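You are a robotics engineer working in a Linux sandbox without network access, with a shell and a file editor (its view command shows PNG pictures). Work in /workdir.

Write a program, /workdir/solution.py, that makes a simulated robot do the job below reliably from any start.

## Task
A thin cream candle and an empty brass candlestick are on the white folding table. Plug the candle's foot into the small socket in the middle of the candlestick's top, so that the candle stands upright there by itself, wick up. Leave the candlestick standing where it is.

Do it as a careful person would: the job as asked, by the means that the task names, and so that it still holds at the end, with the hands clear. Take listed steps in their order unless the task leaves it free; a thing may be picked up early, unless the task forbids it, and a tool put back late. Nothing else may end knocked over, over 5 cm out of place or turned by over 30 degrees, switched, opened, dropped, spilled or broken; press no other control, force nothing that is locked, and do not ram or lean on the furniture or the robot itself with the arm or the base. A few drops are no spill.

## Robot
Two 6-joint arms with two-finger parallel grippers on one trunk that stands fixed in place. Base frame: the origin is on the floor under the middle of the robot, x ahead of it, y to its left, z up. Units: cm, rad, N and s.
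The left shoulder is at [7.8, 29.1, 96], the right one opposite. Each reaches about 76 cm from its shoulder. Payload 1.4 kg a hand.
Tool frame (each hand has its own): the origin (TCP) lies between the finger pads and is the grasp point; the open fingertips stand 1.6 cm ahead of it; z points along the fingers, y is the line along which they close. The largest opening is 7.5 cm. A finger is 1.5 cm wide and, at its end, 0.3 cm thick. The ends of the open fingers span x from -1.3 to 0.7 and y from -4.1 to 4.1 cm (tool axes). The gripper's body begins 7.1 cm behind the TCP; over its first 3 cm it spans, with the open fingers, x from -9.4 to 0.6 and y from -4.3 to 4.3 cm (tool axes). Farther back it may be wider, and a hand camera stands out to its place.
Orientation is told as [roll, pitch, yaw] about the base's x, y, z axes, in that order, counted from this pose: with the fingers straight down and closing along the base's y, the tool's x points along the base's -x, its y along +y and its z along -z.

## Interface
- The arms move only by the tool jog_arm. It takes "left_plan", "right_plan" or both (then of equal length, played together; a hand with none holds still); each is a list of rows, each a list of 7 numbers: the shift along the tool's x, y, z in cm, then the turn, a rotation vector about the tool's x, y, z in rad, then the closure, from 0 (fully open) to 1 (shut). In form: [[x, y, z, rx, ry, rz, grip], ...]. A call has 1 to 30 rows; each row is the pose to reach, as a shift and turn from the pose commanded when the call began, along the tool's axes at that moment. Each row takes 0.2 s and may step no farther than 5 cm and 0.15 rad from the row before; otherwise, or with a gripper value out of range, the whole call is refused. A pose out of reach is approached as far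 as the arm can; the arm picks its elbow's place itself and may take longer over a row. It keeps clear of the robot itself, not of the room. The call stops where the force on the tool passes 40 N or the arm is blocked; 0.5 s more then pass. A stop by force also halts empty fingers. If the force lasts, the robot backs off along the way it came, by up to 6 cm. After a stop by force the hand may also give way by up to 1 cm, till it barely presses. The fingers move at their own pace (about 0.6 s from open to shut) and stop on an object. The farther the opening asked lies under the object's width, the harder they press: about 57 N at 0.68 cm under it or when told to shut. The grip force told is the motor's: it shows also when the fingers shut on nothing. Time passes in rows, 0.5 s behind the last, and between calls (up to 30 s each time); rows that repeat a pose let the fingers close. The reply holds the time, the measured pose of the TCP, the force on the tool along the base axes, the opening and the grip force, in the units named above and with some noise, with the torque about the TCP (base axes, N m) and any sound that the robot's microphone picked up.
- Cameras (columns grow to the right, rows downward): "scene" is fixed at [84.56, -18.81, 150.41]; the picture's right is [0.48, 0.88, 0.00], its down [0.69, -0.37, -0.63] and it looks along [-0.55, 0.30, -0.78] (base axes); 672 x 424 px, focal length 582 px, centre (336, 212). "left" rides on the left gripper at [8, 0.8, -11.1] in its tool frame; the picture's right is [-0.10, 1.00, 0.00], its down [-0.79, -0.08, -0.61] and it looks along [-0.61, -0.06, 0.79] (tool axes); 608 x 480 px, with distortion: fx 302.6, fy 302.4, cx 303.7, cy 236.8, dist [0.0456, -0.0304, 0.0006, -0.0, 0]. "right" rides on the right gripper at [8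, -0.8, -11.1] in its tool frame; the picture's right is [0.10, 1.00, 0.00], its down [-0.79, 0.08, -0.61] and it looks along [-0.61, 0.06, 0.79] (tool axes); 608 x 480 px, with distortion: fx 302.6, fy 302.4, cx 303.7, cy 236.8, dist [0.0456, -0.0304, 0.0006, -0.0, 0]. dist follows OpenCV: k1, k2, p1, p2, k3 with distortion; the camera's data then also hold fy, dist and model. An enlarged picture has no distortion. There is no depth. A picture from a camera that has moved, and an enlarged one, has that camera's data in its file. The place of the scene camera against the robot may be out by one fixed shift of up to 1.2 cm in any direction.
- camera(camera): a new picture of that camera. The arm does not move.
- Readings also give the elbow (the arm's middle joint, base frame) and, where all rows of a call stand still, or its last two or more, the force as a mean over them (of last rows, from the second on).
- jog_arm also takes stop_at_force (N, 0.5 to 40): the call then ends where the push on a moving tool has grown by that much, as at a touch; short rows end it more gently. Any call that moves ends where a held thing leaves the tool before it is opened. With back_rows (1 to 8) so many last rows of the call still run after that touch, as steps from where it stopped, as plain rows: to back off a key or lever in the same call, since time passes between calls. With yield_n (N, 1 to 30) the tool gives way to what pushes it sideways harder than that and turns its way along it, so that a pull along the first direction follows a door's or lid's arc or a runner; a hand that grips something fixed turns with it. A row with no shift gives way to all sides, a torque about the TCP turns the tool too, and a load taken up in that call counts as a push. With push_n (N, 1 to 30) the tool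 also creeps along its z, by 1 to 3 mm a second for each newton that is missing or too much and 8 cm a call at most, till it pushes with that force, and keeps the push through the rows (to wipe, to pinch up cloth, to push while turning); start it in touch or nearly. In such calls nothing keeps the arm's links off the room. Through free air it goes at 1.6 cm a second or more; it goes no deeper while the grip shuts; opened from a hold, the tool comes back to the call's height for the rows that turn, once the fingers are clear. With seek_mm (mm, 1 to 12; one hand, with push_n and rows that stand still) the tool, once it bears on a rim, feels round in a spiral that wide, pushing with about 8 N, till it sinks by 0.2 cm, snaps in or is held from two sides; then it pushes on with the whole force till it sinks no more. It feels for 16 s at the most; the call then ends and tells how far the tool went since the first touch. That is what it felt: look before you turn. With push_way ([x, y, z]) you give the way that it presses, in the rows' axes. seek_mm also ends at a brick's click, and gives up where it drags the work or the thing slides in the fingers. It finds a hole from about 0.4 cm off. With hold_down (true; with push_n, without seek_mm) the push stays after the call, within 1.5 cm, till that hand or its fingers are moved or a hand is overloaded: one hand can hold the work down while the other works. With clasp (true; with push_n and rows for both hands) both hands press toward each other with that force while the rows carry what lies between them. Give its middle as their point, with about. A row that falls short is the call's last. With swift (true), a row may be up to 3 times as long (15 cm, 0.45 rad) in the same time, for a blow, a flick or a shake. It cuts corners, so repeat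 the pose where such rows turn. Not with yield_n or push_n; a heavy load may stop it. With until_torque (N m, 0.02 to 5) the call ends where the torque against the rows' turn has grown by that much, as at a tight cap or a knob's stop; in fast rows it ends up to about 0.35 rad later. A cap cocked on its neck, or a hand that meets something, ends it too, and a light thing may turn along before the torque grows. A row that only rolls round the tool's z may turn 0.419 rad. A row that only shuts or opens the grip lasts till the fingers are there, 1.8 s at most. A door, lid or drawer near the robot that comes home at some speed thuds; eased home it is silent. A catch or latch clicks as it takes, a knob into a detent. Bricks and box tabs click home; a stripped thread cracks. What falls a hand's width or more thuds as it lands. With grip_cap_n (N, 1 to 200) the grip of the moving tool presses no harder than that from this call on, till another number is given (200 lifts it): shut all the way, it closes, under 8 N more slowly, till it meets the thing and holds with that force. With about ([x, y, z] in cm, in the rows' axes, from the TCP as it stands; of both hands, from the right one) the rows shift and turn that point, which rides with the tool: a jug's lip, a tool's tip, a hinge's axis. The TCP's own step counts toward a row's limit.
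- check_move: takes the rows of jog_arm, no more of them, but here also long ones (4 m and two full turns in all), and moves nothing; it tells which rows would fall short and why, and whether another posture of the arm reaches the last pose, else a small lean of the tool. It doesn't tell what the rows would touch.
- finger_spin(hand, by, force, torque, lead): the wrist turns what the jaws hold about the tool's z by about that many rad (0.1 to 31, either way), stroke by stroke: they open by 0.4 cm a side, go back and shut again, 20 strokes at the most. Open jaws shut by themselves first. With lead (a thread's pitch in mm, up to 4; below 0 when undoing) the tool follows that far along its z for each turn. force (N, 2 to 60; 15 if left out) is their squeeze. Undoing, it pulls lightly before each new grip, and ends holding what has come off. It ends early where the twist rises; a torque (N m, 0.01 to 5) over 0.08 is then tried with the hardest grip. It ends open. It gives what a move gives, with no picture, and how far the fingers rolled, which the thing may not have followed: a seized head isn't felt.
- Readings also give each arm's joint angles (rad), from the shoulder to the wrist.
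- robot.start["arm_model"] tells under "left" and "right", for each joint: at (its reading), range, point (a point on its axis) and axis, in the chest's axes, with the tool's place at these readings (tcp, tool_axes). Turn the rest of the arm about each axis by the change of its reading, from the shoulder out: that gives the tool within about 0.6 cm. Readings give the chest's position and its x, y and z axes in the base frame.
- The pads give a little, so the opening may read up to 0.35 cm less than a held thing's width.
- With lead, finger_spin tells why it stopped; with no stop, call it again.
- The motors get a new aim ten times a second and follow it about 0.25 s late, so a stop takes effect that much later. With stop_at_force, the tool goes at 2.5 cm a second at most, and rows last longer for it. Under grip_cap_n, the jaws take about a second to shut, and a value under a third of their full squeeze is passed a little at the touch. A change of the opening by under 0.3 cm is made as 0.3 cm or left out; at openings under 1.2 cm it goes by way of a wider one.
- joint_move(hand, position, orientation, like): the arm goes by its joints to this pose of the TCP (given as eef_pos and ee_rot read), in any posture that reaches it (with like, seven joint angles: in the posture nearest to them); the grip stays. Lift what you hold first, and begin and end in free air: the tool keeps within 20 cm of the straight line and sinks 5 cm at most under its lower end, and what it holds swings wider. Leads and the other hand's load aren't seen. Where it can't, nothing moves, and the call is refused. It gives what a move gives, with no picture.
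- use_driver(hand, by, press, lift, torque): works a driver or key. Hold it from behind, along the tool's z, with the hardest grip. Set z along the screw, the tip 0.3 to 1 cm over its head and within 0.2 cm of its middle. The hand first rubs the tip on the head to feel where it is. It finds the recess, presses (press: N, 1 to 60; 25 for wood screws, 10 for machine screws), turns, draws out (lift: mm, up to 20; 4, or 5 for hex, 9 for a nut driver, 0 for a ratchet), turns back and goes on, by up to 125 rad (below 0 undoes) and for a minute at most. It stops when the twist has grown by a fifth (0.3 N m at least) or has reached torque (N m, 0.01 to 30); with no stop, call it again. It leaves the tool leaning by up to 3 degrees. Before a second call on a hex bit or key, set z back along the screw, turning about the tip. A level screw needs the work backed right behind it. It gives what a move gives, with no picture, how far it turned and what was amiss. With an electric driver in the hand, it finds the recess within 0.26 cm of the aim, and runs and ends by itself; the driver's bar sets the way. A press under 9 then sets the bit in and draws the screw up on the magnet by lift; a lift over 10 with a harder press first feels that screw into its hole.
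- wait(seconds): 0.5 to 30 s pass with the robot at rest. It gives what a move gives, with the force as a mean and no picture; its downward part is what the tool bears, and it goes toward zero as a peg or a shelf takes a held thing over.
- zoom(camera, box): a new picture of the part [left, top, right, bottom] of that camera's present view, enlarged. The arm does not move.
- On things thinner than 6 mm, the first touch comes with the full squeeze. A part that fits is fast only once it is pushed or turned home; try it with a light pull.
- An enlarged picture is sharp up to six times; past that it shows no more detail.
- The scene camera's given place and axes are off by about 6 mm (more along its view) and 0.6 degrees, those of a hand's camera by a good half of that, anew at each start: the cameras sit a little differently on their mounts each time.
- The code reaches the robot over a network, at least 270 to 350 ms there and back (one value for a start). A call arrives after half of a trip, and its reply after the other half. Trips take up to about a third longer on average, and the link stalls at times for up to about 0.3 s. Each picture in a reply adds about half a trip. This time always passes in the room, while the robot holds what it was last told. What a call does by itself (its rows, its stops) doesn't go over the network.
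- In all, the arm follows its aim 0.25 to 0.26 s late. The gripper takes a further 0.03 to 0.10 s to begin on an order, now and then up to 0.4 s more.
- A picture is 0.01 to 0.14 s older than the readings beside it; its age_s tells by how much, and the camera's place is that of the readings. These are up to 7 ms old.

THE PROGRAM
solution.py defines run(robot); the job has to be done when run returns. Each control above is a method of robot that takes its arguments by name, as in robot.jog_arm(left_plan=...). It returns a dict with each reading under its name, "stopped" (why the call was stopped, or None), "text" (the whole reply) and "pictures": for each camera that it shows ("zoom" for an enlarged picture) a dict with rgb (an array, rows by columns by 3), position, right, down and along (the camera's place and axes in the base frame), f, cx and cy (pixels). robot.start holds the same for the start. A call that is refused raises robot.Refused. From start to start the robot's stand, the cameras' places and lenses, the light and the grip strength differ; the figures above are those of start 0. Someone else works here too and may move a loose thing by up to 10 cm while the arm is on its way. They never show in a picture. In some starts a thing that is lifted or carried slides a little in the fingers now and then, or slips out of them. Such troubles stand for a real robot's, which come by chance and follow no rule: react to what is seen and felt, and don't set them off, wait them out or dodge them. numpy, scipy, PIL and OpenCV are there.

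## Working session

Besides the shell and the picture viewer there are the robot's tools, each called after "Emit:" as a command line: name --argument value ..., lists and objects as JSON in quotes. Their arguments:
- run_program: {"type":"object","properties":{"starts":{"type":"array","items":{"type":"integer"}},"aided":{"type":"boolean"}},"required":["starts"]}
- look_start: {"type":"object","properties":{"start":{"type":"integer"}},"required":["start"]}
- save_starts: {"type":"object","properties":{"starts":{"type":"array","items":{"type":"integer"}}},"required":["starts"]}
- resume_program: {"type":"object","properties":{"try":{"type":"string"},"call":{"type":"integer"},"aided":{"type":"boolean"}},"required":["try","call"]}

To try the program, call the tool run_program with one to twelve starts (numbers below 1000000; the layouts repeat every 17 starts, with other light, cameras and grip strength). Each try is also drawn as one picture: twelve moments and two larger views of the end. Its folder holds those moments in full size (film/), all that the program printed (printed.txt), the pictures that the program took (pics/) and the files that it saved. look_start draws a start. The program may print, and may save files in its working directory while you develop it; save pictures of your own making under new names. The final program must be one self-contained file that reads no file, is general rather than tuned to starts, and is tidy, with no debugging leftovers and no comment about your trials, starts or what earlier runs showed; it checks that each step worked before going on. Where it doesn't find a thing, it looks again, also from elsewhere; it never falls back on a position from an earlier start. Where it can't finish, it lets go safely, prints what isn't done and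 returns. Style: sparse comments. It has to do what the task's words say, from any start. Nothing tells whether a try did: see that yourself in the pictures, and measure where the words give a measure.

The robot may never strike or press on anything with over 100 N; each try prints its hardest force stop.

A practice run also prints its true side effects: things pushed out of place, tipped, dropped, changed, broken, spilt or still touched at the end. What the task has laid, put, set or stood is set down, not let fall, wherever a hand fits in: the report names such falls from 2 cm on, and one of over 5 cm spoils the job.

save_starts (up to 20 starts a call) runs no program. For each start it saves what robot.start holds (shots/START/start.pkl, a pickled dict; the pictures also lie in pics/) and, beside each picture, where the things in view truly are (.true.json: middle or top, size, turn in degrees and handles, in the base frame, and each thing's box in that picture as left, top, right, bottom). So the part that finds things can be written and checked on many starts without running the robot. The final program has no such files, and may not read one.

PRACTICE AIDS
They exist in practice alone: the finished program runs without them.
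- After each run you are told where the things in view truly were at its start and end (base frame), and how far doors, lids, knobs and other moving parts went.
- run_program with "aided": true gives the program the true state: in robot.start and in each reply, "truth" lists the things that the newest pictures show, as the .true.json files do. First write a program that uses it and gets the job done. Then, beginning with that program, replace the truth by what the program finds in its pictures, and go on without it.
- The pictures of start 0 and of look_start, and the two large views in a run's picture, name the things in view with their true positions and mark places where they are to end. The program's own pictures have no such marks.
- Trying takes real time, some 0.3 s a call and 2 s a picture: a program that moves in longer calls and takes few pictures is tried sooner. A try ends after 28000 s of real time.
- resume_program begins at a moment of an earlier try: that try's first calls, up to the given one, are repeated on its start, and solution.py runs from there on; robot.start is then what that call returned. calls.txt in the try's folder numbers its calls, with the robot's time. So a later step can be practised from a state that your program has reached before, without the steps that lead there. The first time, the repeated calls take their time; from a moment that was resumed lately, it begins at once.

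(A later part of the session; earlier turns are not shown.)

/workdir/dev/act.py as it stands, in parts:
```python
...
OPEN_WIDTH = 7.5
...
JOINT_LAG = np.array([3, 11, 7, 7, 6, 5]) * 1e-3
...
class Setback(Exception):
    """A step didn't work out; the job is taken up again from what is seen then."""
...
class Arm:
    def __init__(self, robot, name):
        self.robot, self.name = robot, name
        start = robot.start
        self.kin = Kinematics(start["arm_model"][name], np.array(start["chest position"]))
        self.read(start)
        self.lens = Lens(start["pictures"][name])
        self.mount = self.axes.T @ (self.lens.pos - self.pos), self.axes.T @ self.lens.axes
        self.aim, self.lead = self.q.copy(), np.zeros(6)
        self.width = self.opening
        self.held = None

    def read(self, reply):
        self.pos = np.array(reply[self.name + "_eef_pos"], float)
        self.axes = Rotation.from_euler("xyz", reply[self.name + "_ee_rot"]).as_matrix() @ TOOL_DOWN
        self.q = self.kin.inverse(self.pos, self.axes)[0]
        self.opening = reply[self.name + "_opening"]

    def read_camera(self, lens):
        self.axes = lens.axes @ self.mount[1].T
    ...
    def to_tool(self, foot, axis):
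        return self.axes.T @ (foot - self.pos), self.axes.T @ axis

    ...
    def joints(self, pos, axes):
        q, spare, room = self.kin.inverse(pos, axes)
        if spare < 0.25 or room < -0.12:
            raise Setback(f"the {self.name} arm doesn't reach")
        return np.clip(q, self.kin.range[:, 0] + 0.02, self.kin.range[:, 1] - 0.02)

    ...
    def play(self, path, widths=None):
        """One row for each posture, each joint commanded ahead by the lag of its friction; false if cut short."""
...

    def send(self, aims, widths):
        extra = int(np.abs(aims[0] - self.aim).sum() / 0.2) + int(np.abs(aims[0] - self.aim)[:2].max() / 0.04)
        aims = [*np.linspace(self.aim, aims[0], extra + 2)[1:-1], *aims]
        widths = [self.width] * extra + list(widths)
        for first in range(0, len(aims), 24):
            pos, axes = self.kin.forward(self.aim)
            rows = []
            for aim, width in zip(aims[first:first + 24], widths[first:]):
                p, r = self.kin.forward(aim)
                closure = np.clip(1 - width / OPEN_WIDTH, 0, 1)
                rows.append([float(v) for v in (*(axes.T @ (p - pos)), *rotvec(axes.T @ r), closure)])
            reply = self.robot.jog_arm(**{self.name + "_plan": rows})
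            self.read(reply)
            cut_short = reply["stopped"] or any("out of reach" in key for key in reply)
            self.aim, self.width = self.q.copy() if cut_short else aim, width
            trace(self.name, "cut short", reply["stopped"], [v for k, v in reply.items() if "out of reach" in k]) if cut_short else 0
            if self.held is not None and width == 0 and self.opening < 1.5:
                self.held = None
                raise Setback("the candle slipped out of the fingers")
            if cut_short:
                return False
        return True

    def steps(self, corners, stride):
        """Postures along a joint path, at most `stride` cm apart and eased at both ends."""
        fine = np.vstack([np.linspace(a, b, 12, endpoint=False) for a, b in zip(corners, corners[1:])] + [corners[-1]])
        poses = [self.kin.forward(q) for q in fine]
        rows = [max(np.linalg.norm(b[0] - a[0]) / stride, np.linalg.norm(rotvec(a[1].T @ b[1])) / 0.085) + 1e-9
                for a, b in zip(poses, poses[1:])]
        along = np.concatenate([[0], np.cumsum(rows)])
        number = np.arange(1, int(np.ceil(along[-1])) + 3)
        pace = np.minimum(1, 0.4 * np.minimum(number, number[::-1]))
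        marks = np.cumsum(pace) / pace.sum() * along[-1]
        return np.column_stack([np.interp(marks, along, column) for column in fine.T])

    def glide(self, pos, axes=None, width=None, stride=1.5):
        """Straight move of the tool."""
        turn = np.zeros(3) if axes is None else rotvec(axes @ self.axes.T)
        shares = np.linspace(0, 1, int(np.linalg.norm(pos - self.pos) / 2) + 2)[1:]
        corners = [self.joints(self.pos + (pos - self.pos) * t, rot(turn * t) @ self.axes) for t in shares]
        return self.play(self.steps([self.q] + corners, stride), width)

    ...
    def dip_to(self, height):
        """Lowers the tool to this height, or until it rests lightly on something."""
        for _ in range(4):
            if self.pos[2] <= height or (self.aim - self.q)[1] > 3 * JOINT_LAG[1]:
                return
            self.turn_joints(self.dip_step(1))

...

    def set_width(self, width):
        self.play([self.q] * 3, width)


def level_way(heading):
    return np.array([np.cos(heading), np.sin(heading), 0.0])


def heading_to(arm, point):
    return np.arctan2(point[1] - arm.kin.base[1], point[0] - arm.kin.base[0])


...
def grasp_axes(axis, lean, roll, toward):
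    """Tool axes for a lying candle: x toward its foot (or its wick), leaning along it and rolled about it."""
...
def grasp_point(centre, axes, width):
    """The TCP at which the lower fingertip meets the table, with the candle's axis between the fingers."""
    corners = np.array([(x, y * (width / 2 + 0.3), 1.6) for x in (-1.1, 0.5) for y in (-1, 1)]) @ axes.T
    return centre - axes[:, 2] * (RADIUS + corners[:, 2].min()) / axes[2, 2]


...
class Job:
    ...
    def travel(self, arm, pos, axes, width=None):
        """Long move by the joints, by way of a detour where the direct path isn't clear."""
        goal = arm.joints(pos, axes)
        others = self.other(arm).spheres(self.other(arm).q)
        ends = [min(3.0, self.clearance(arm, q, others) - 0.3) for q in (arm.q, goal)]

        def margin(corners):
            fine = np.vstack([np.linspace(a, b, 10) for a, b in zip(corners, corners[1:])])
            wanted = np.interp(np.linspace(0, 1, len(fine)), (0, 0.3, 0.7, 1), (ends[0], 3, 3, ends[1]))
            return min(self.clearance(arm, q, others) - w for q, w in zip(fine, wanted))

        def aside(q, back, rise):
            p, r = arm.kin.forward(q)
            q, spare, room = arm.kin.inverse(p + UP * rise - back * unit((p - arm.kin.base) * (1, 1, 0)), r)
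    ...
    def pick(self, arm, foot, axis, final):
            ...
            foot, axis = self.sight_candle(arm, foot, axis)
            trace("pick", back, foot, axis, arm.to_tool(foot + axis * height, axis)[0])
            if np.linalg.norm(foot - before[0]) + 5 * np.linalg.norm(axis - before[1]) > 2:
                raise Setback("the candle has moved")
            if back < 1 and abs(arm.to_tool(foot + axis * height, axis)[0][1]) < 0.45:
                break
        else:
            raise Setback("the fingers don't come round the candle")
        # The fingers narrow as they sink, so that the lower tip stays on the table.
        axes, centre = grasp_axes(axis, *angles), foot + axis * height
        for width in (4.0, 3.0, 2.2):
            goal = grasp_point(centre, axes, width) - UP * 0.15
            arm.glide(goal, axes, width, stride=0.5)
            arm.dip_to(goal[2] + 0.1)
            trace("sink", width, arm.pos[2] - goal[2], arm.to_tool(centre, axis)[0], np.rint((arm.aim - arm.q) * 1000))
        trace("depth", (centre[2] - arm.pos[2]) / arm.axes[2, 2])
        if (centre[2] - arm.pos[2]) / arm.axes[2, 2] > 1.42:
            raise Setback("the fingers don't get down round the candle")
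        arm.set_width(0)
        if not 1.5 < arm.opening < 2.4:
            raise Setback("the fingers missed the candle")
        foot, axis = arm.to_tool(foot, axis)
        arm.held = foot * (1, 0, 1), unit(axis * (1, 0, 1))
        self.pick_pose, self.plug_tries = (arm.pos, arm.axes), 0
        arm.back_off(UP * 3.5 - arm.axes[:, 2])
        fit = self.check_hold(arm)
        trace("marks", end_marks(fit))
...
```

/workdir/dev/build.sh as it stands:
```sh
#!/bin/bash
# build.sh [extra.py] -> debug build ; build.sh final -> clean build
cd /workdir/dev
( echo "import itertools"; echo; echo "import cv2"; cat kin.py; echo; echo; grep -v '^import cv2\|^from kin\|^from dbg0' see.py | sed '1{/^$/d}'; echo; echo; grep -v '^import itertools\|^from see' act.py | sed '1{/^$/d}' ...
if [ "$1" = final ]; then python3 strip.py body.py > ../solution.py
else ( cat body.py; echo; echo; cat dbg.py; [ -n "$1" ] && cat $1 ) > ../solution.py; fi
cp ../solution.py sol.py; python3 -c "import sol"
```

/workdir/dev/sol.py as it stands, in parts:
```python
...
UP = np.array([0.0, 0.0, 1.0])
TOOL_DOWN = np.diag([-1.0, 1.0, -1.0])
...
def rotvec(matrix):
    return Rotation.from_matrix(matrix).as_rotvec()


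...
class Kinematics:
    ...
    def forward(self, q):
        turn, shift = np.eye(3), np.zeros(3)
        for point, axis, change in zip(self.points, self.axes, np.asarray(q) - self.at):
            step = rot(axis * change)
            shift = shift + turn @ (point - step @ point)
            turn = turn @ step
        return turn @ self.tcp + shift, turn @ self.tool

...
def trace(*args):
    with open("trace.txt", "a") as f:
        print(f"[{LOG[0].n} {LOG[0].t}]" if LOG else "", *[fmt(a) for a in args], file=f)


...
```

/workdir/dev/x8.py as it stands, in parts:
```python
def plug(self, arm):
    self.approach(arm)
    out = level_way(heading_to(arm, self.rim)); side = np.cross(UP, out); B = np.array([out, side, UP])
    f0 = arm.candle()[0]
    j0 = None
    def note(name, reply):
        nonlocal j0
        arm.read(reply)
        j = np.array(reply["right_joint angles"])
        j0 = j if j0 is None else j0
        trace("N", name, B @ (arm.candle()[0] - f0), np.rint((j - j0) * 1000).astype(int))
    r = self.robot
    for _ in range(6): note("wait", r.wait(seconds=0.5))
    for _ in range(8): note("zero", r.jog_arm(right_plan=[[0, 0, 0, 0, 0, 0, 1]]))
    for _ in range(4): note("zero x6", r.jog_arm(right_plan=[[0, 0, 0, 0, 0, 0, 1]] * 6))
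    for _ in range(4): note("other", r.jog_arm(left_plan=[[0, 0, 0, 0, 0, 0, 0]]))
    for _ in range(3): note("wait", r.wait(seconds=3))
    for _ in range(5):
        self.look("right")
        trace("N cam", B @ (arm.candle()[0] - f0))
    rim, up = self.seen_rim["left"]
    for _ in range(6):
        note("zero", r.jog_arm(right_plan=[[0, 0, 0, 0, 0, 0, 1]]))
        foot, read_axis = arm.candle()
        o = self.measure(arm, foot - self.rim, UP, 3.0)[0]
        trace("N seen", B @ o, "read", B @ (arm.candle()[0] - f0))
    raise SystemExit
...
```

```bash
cd /workdir/dev; python3 - <<'E'
s=open('act.py').read()
a=s.index("    def send(self"); b=s.index("    def steps(")
s=s[:a]+'''    def send(self, aims, widths):
        plan = [(self.aim, self.width)]
        for aim, width in zip(aims, widths):
            count = int(self.rows_between(plan[-1][0], aim, 3.5, 0.12)) + 1
            plan += [(q, width) for q in np.linspace(plan[-1][0], aim, count + 1)[1:]]
        for first in range(1, len(plan), 24):
            pos, axes = self.kin.forward(self.aim)
            rows = []
            for aim, width in plan[first:first + 24]:
                p, r = self.kin.forward(aim)
                closure = np.clip(1 - width / OPEN_WIDTH, 0, 1)
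                rows.append([float(v) for v in (*(axes.T @ (p - pos)), *rotvec(axes.T @ r), closure)])
            reply = self.robot.jog_arm(**{self.name + "_plan": rows})
            self.read(reply)
            self.aim, self.width = self.q.copy() if reply["stopped"] else aim, width
            fell_short = any("out of reach" in key for key in reply)
            self.adrift |= fell_short
            trace(self.name, "cut short", reply["stopped"], [v for k, v in reply.items() if "out of reach" in k]) if reply["stopped"] or fell_short else 0
            if self.held is not None and width == 0 and self.opening < 1.5:
                self.held = None
                raise Setback("the candle slipped out of the fingers")
            if reply["stopped"] or fell_short:
                return False
        return True

    def anchor(self):
        """Commands the present pose outright: a row that fell short leaves the command unknown."""
        q = self.q.copy()
        orientation = Rotation.from_matrix(self.axes @ TOOL_DOWN).as_euler("xyz")
        try:
            self.read(self.robot.joint_move(hand=self.name, position=self.pos.tolist(), orientation=orientation.tolist(), like=self.angles))
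            self.adrift = False
        except self.robot.Refused:
            trace("anchor refused")
            pass
        trace("anchor", np.rint(1000 * (self.aim - q)), np.rint(1000 * (self.q - q)))
        self.aim, self.lead = q, np.zeros(6)

    def rows_between(self, a, b, stride, turn):
        (p, r), (next_p, next_r) = self.kin.forward(a), self.kin.forward(b)
        return max(np.linalg.norm(next_p - p) / stride, np.linalg.norm(rotvec(r.T @ next_r)) / turn)

'''+s[b:]
s=s.replace('''        poses = [self.kin.forward(q) for q in fine]
        rows = [max(np.linalg.norm(b[0] - a[0]) / stride, np.linalg.norm(rotvec(a[1].T @ b[1])) / 0.085) + 1e-9
                for a, b in zip(poses, poses[1:])]
''','''        rows = [self.rows_between(a, b, stride, 0.085) + 1e-9 for a, b in zip(fine, fine[1:])]
''')
s=s.replace("        self.held = None\n\n    def read(","        self.held = None\n        self.adrift = False\n\n    def read(")
s=s.replace('''        self.opening = reply[self.name + "_opening"]
''','''        self.opening = reply[self.name + "_opening"]
        self.angles = list(reply[self.name + "_joint angles"])
''')
s=s.replace('''        goal = arm.joints(pos, axes)
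        others =''','''        goal = arm.joints(pos, axes)
        if arm.adrift:
            arm.anchor()
        others =''')
s=s.replace('''        for _ in range(4):
            if self.pos[2] <= height or (self.aim - self.q)[1] > 3 * JOINT_LAG[1]:''','''        for _ in range(8):
            if self.pos[2] <= height or (self.aim - self.q)[1] > 4 * JOINT_LAG[1]:''')
s=s.replace('''    def set_width(self, width):
        self.play([self.q] * 3, width)
''','''    def shut(self):
        self.send([self.aim] * 3, [0] * 3)

    def open(self, width):
        """Takes back what the command lies beyond a thing that the tool presses on, and opens the fingers."""
        self.lead = np.clip(self.aim - self.q, -JOINT_LAG, JOINT_LAG)
        self.send([self.q + self.lead] * 4, [self.width] + [width] * 3)
''')
s=s.replace("arm.set_width(0)","arm.shut()").replace("arm.set_width(","arm.open(")
a=s.index("        # The fingers narrow as they sink"); b=s.index("        arm.shut()\n        if not 1.5 < arm.opening")
s=s[:a]+'''        # The table is felt for, as the camera's height is not sure; then the lower tip stays on it as the fingers narrow.
        axes, centre = grasp_axes(axis, *angles), foot + axis * height
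        goal = grasp_point(centre, axes, 4.0)
        arm.glide(goal, axes, 4.0, stride=0.5)
        arm.dip_to(goal[2] - 0.9)
        trace("sink", arm.pos[2] - goal[2], arm.to_tool(centre, axis)[0], np.rint((arm.aim - arm.q) * 1000))
        if arm.pos[2] > goal[2] + 0.9:
            raise Setback("the fingers don't get down round the candle")
        centre[2] += arm.pos[2] - goal[2]
        widths = np.linspace(4.0, 2.2, 8)
        arm.play([arm.joints(grasp_point(centre, axes, w), axes) for w in widths], widths)
        arm.dip_to(grasp_point(centre, axes, 2.0)[2])
        trace("sink", arm.pos[2] - grasp_point(centre, axes, 2.2)[2], arm.to_tool(centre, axis)[0], np.rint((arm.aim - arm.q) * 1000))
'''+s[b:]
open('act.py','w').write(s)
E
cat > xp.py <<'E'
def plug(self, arm):
    for _ in range(2):
        arm.anchor()
        arm.glide(arm.pos + UP * 3 - 3 * level_way(heading_to(arm, arm.pos)))
        trace("sink lag", np.rint(1000 * (arm.aim - arm.q)), arm.opening)
    raise SystemExit
Job.plug = plug
E
./build.sh xp.py; cat > pk.sh <<'E'
cd /workdir/runs; for d in $1_*; do echo $d; grep 'hover\|sink\|anchor\|held\|SETBACK\|cut short\|moved' $d/trace.txt | sed 's/\] hover \([^)]*)\).*/] hover \1/; s/held.*depth/held/; s/  */ /g' | cut -c1-120 | head -${2:-14}; done
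E
chmod +x pk.sh
```

```text
(no output)
```

Emit:
run_program --starts '[2,5,6,7,8,15,16,20]' --aided true

```text
start 2: the program ran to its end; ended at 43 s after 30 calls; force stops 0; side effects: candle is still touched; picture: runs/020_start2/film.png
truly, at the start (base frame, cm): wax candle middle [65.0, -5.8, 77.0], turned 0.0 degrees; brass candlestick middle [72.0, 8.0, 83.3], turned 0.0 degrees
truly, at the end (base frame, cm): wax candle middle [58.6, -8.0, 85.2], turned -1.0 degrees; brass candlestick middle [72.0, 8.0, 83.3], turned 0.0 degrees

start 5: the program ran to its end; ended at 36 s after 25 calls; force stops 0; side effects: candle is still touched; picture: runs/020_start5/film.png
truly, at the start (base frame, cm): wax candle middle [60.0, -5.8, 77.0], turned 0.0 degrees; brass candlestick middle [67.0, 8.0, 83.3], turned 0.0 degrees
truly, at the end (base frame, cm): wax candle middle [53.9, -8.8, 85.0], turned -1.0 degrees; brass candlestick middle [67.0, 8.0, 83.3], turned 0.0 degrees

start 6: the program ran to its end; ended at 43 s after 30 calls; force stops 0; side effects: candle is still touched; picture: runs/020_start6/film.png
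truly, at the start (base frame, cm): wax candle middle [65.0, -5.8, 77.0], turned 0.0 degrees; brass candlestick middle [72.0, 8.0, 83.3], turned 0.0 degrees
truly, at the end (base frame, cm): wax candle middle [57.9, -8.4, 85.6], turned 0.0 degrees; brass candlestick middle [72.0, 8.0, 83.3], turned 0.0 degrees

start 7: the program ran to its end; ended at 39 s after 29 calls; force stops 0; side effects: candle is still touched; picture: runs/020_start7/film.png
truly, at the start (base frame, cm): wax candle middle [60.0, -0.8, 77.0], turned 0.0 degrees; brass candlestick middle [67.0, 13.0, 83.3], turned 0.0 degrees
truly, at the end (base frame, cm): wax candle middle [54.4, -3.9, 85.4], turned -1.0 degrees; brass candlestick middle [67.0, 13.0, 83.3], turned 0.0 degrees

start 8: the program ran to its end; ended at 41 s after 29 calls; force stops 0; side effects: candle is still touched; picture: runs/020_start8/film.png
truly, at the start (base frame, cm): wax candle middle [55.0, -5.8, 77.0], turned 0.0 degrees; brass candlestick middle [62.0, 8.0, 83.3], turned 0.0 degrees
truly, at the end (base frame, cm): wax candle middle [49.4, -8.4, 85.8], turned 0.0 degrees; brass candlestick middle [62.0, 8.0, 83.3], turned 0.0 degrees

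start 15: the program ran to its end; ended at 53 s after 38 calls; force stops 0; side effects: candle is still touched; picture: runs/020_start15/film.png
truly, at the start (base frame, cm): wax candle middle [60.0, -0.8, 77.0], turned 0.0 degrees; brass candlestick middle [67.0, 13.0, 83.3], turned 0.0 degrees
truly, at the end (base frame, cm): wax candle middle [54.3, -3.9, 85.4], turned -1.0 degrees; brass candlestick middle [67.0, 13.0, 83.3], turned 0.0 degrees

start 16: the program ran to its end; ended at 52 s after 37 calls; force stops 0; side effects: candle is still touched; picture: runs/020_start16/film.png
truly, at the start (base frame, cm): wax candle middle [60.0, -0.8, 77.0], turned 0.0 degrees; brass candlestick middle [67.0, 13.0, 83.3], turned 0.0 degrees
truly, at the end (base frame, cm): wax candle middle [53.5, -4.1, 85.5], turned 1.0 degrees; brass candlestick middle [67.0, 13.0, 83.3], turned 0.0 degrees

start 20: the program ran to its end; ended at 39 s after 28 calls; force stops 0; side effects: candle is still touched; picture: runs/020_start20/film.png
truly, at the start (base frame, cm): wax candle middle [60.0, -0.8, 77.0], turned 0.0 degrees; brass candlestick middle [67.0, 13.0, 83.3], turned 0.0 degrees
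truly, at the end (base frame, cm): wax candle middle [54.3, -3.6, 86.1], turned -1.0 degrees; brass candlestick middle [67.0, 13.0, 83.3], turned 0.0 degrees
```

```bash
cd /workdir/dev; ./pk.sh 020
```

```text
020_start15
[16 18.7] hover 29.06 (4.30 0.12 0.35 1)
[30 38.7] sink 0.03 [-0.24 0.31 1.6 ] [ 4. 49. 23. -29. 15. 4.]
[31 41.9] sink 0.10 [-0.04 -0.07 1.26] [ 1. 45. 21. -39. 26. 3.]
[34 46.0] held 1.61 1.86
[35 47.7] anchor [ 2. -11. -27. 16. 6. 1.] [ 0. 9. -16. 8. -1. 1.]
[36 49.5] sink lag [ -4. -22. 7. -8. -3. -3.] 1.86
[37 50.6] anchor [ -4. -22. 7. -8. -3. -3.] [ 1. 1. 2. 5. 1. -1.]
[38 52.4] sink lag [ -5. -19. 5. -5. -9. -8.] 1.86
020_start16
[11 15.1] hover 20.08 (4.30 0.12 0.28 1)
[27 36.3] sink -0.82 [0.04 0.59 0.67] [ -1. 36. 19. -19. 5. -3.]
[30 41.3] sink -0.03 [-0.04 0.06 1.09] [ 1. 45. 13. -24. 16. 1.]
[33 45.3] held 0.46 1.89
[34 47.1] anchor [ 5. -12. -24. 14. 8. 2.] [ 1. 6. -7. 5. 2. 4.]
[35 48.9] sink lag [ -4. -24. 8. -10. -7. -3.] 1.89
[36 49.9] anchor [ -4. -24. 8. -10. -7. -3.] [ 1. 3. -2. 4. 1. 3.]
[37 51.8] sink lag [ -3. -20. 6. -6. -5. -2.] 1.89
020_start2
[7 8.7] hover 33.57 (4.30 0.12 0.42 1)
[21 28.6] sink 0.16 [-0.08 -0.55 1.61] [ 5. 45. 20. -9. 8. 6.]
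[23 32.1] sink -0.07 [ 0.05 -0.13 1.16] [ 7. 42. 22. 1. 10. 4.]
[26 36.3] held 1.53 1.85
[27 38.2] anchor [ 3. -14. -20. 7. 0. 1.] [-3. 6. -6. 6. -3. 0.]
[28 40.0] sink lag [ -2. -24. 13. -14. -6. -3.] 1.85
[29 41.1] anchor [ -2. -24. 13. -14. -6. -3.] [ 1. 3. 1. 8. -1. -1.]
[30 43.0] sink lag [ -4. -23. 10. -10. -6. -7.] 1.85
020_start20
[7 8.4] hover 23.77 (4.30 0.12 0.28 1)
[20 25.6] sink -0.64 [-0.1 0.1 0.72] [-2. 54. -1. 1. 13. -4.]
[21 28.1] sink -0.05 [-0.15 -0.14 1.01] [ 1. 43. 13. -12. 11. 2.]
[24 32.0] held 0.58 1.87
[25 33.8] anchor [ -2. -47. 37. -26. 0. -5.] [ -0. -6. -15. 14. -1. -1.]
[26 35.7] sink lag [ -4. -16. 4. -6. -3. -5.] 1.87
[27 36.7] anchor [ -4. -16. 4. -6. -3. -5.] [-2. 1. 11. -8. 1. -1.]
[28 38.6] sink lag [ -2. -20. 10. -1. -5. -1.] 1.87
020_start5
[7 8.3] hover 13.53 (4.30 0.12 0.28 1)
[17 22.4] sink 0.32 [-0.3 -0.12 1.65] [ 1. 46. 21. -32. 15. 0.]
[18 25.3] sink 0.06 [-0.16 -0.04 1.17] [ 5. 47. 4. -24. 29. 5.]
[21 29.3] held 1.75 1.86
[22 31.0] anchor [ -0. -26. -6. 4. 7. -5.] [1. 5. 3. 2. 1. 1.]
[23 32.8] sink lag [ -4. -21. 6. -11. -9. -9.] 1.86
[24 33.8] anchor [ -4. -21. 6. -11. -9. -9.] [ 1. 0. 8. -4. 0. 2.]
[25 35.7] sink lag [ -5. -18. 0. -4. -6. -5.] 1.86
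020_start6
[7 8.2] hover 30.72 (4.30 0.12 0.42 1)
[21 27.8] sink -0.35 [-0.09 0.02 1.34] [ 3. 48. 6. -8. 4. -2.]
[23 31.8] sink 0.04 [-0.02 -0.05 1.34] [ 2. 49. 3. 1. 13. 1.]
[26 35.9] held 1.14 1.89
[27 37.7] anchor [ 2. -9. -27. 15. 3. -0.] [ -0. 7. -12. 9. 0. 1.]
[28 39.6] sink lag [ -2. -17. 0. -6. -5. 0.] 1.89
[29 40.7] anchor [ -2. -17. 0. -6. -5. 0.] [1. 2. 2. 6. 2. 1.]
[30 42.5] sink lag [ -5. -17. 3. -10. -9. -8.] 1.89
020_start7
[7 7.7] hover 19.15 (4.30 0.12 0.28 1)
[20 25.1] sink -0.38 [-0.18 0.48 1.09] [ -0. 40. 39. -27. 15. -2.]
[22 28.6] sink 0.01 [-0.22 0.14 1.14] [ 1. 44. 30. -33. 24. 4.]
[25 32.4] held 0.91 1.88
[26 34.1] anchor [ -2. -29. 6. -8. 3. -5.] [-1. 1. -3. 5. -3. -2.]
[27 36.0] sink lag [ -5. -15. -6. 1. -5. -7.] 1.88
[28 37.0] anchor [ -5. -15. -6. 1. -5. -7.] [ 1. 2. -1. 5. 1. -0.]
[29 38.8] sink lag [ -3. -18. 4. -5. -8. -6.] 1.88
020_start8
[8 9.6] hover 4.13 (4.30 0.12 0.07 1)
[21 27.5] sink -0.41 [-0.07 -0.07 0.46] [ 4. 45. 16. -12. 5. 3.]
[22 30.0] sink -0.08 [-0.11 0.24 0.75] [ 4. 43. 16. -17. 16. -0.]
[25 34.1] held 0.52 1.88
[26 36.0] anchor [ -1. -25. 1. 3. 6. -6.] [-0. -4. 4. 2. -1. 1.]
[27 37.8] sink lag [ -4. -21. 6. -6. 1. -9.] 1.88
[28 38.9] anchor [ -4. -21. 6. -6. 1. -9.] [ 2. 0. 4. -1. 1. 0.]
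[29 40.7] sink lag [ -6. -14. -3. 5. -2. -10.] 1.88
```

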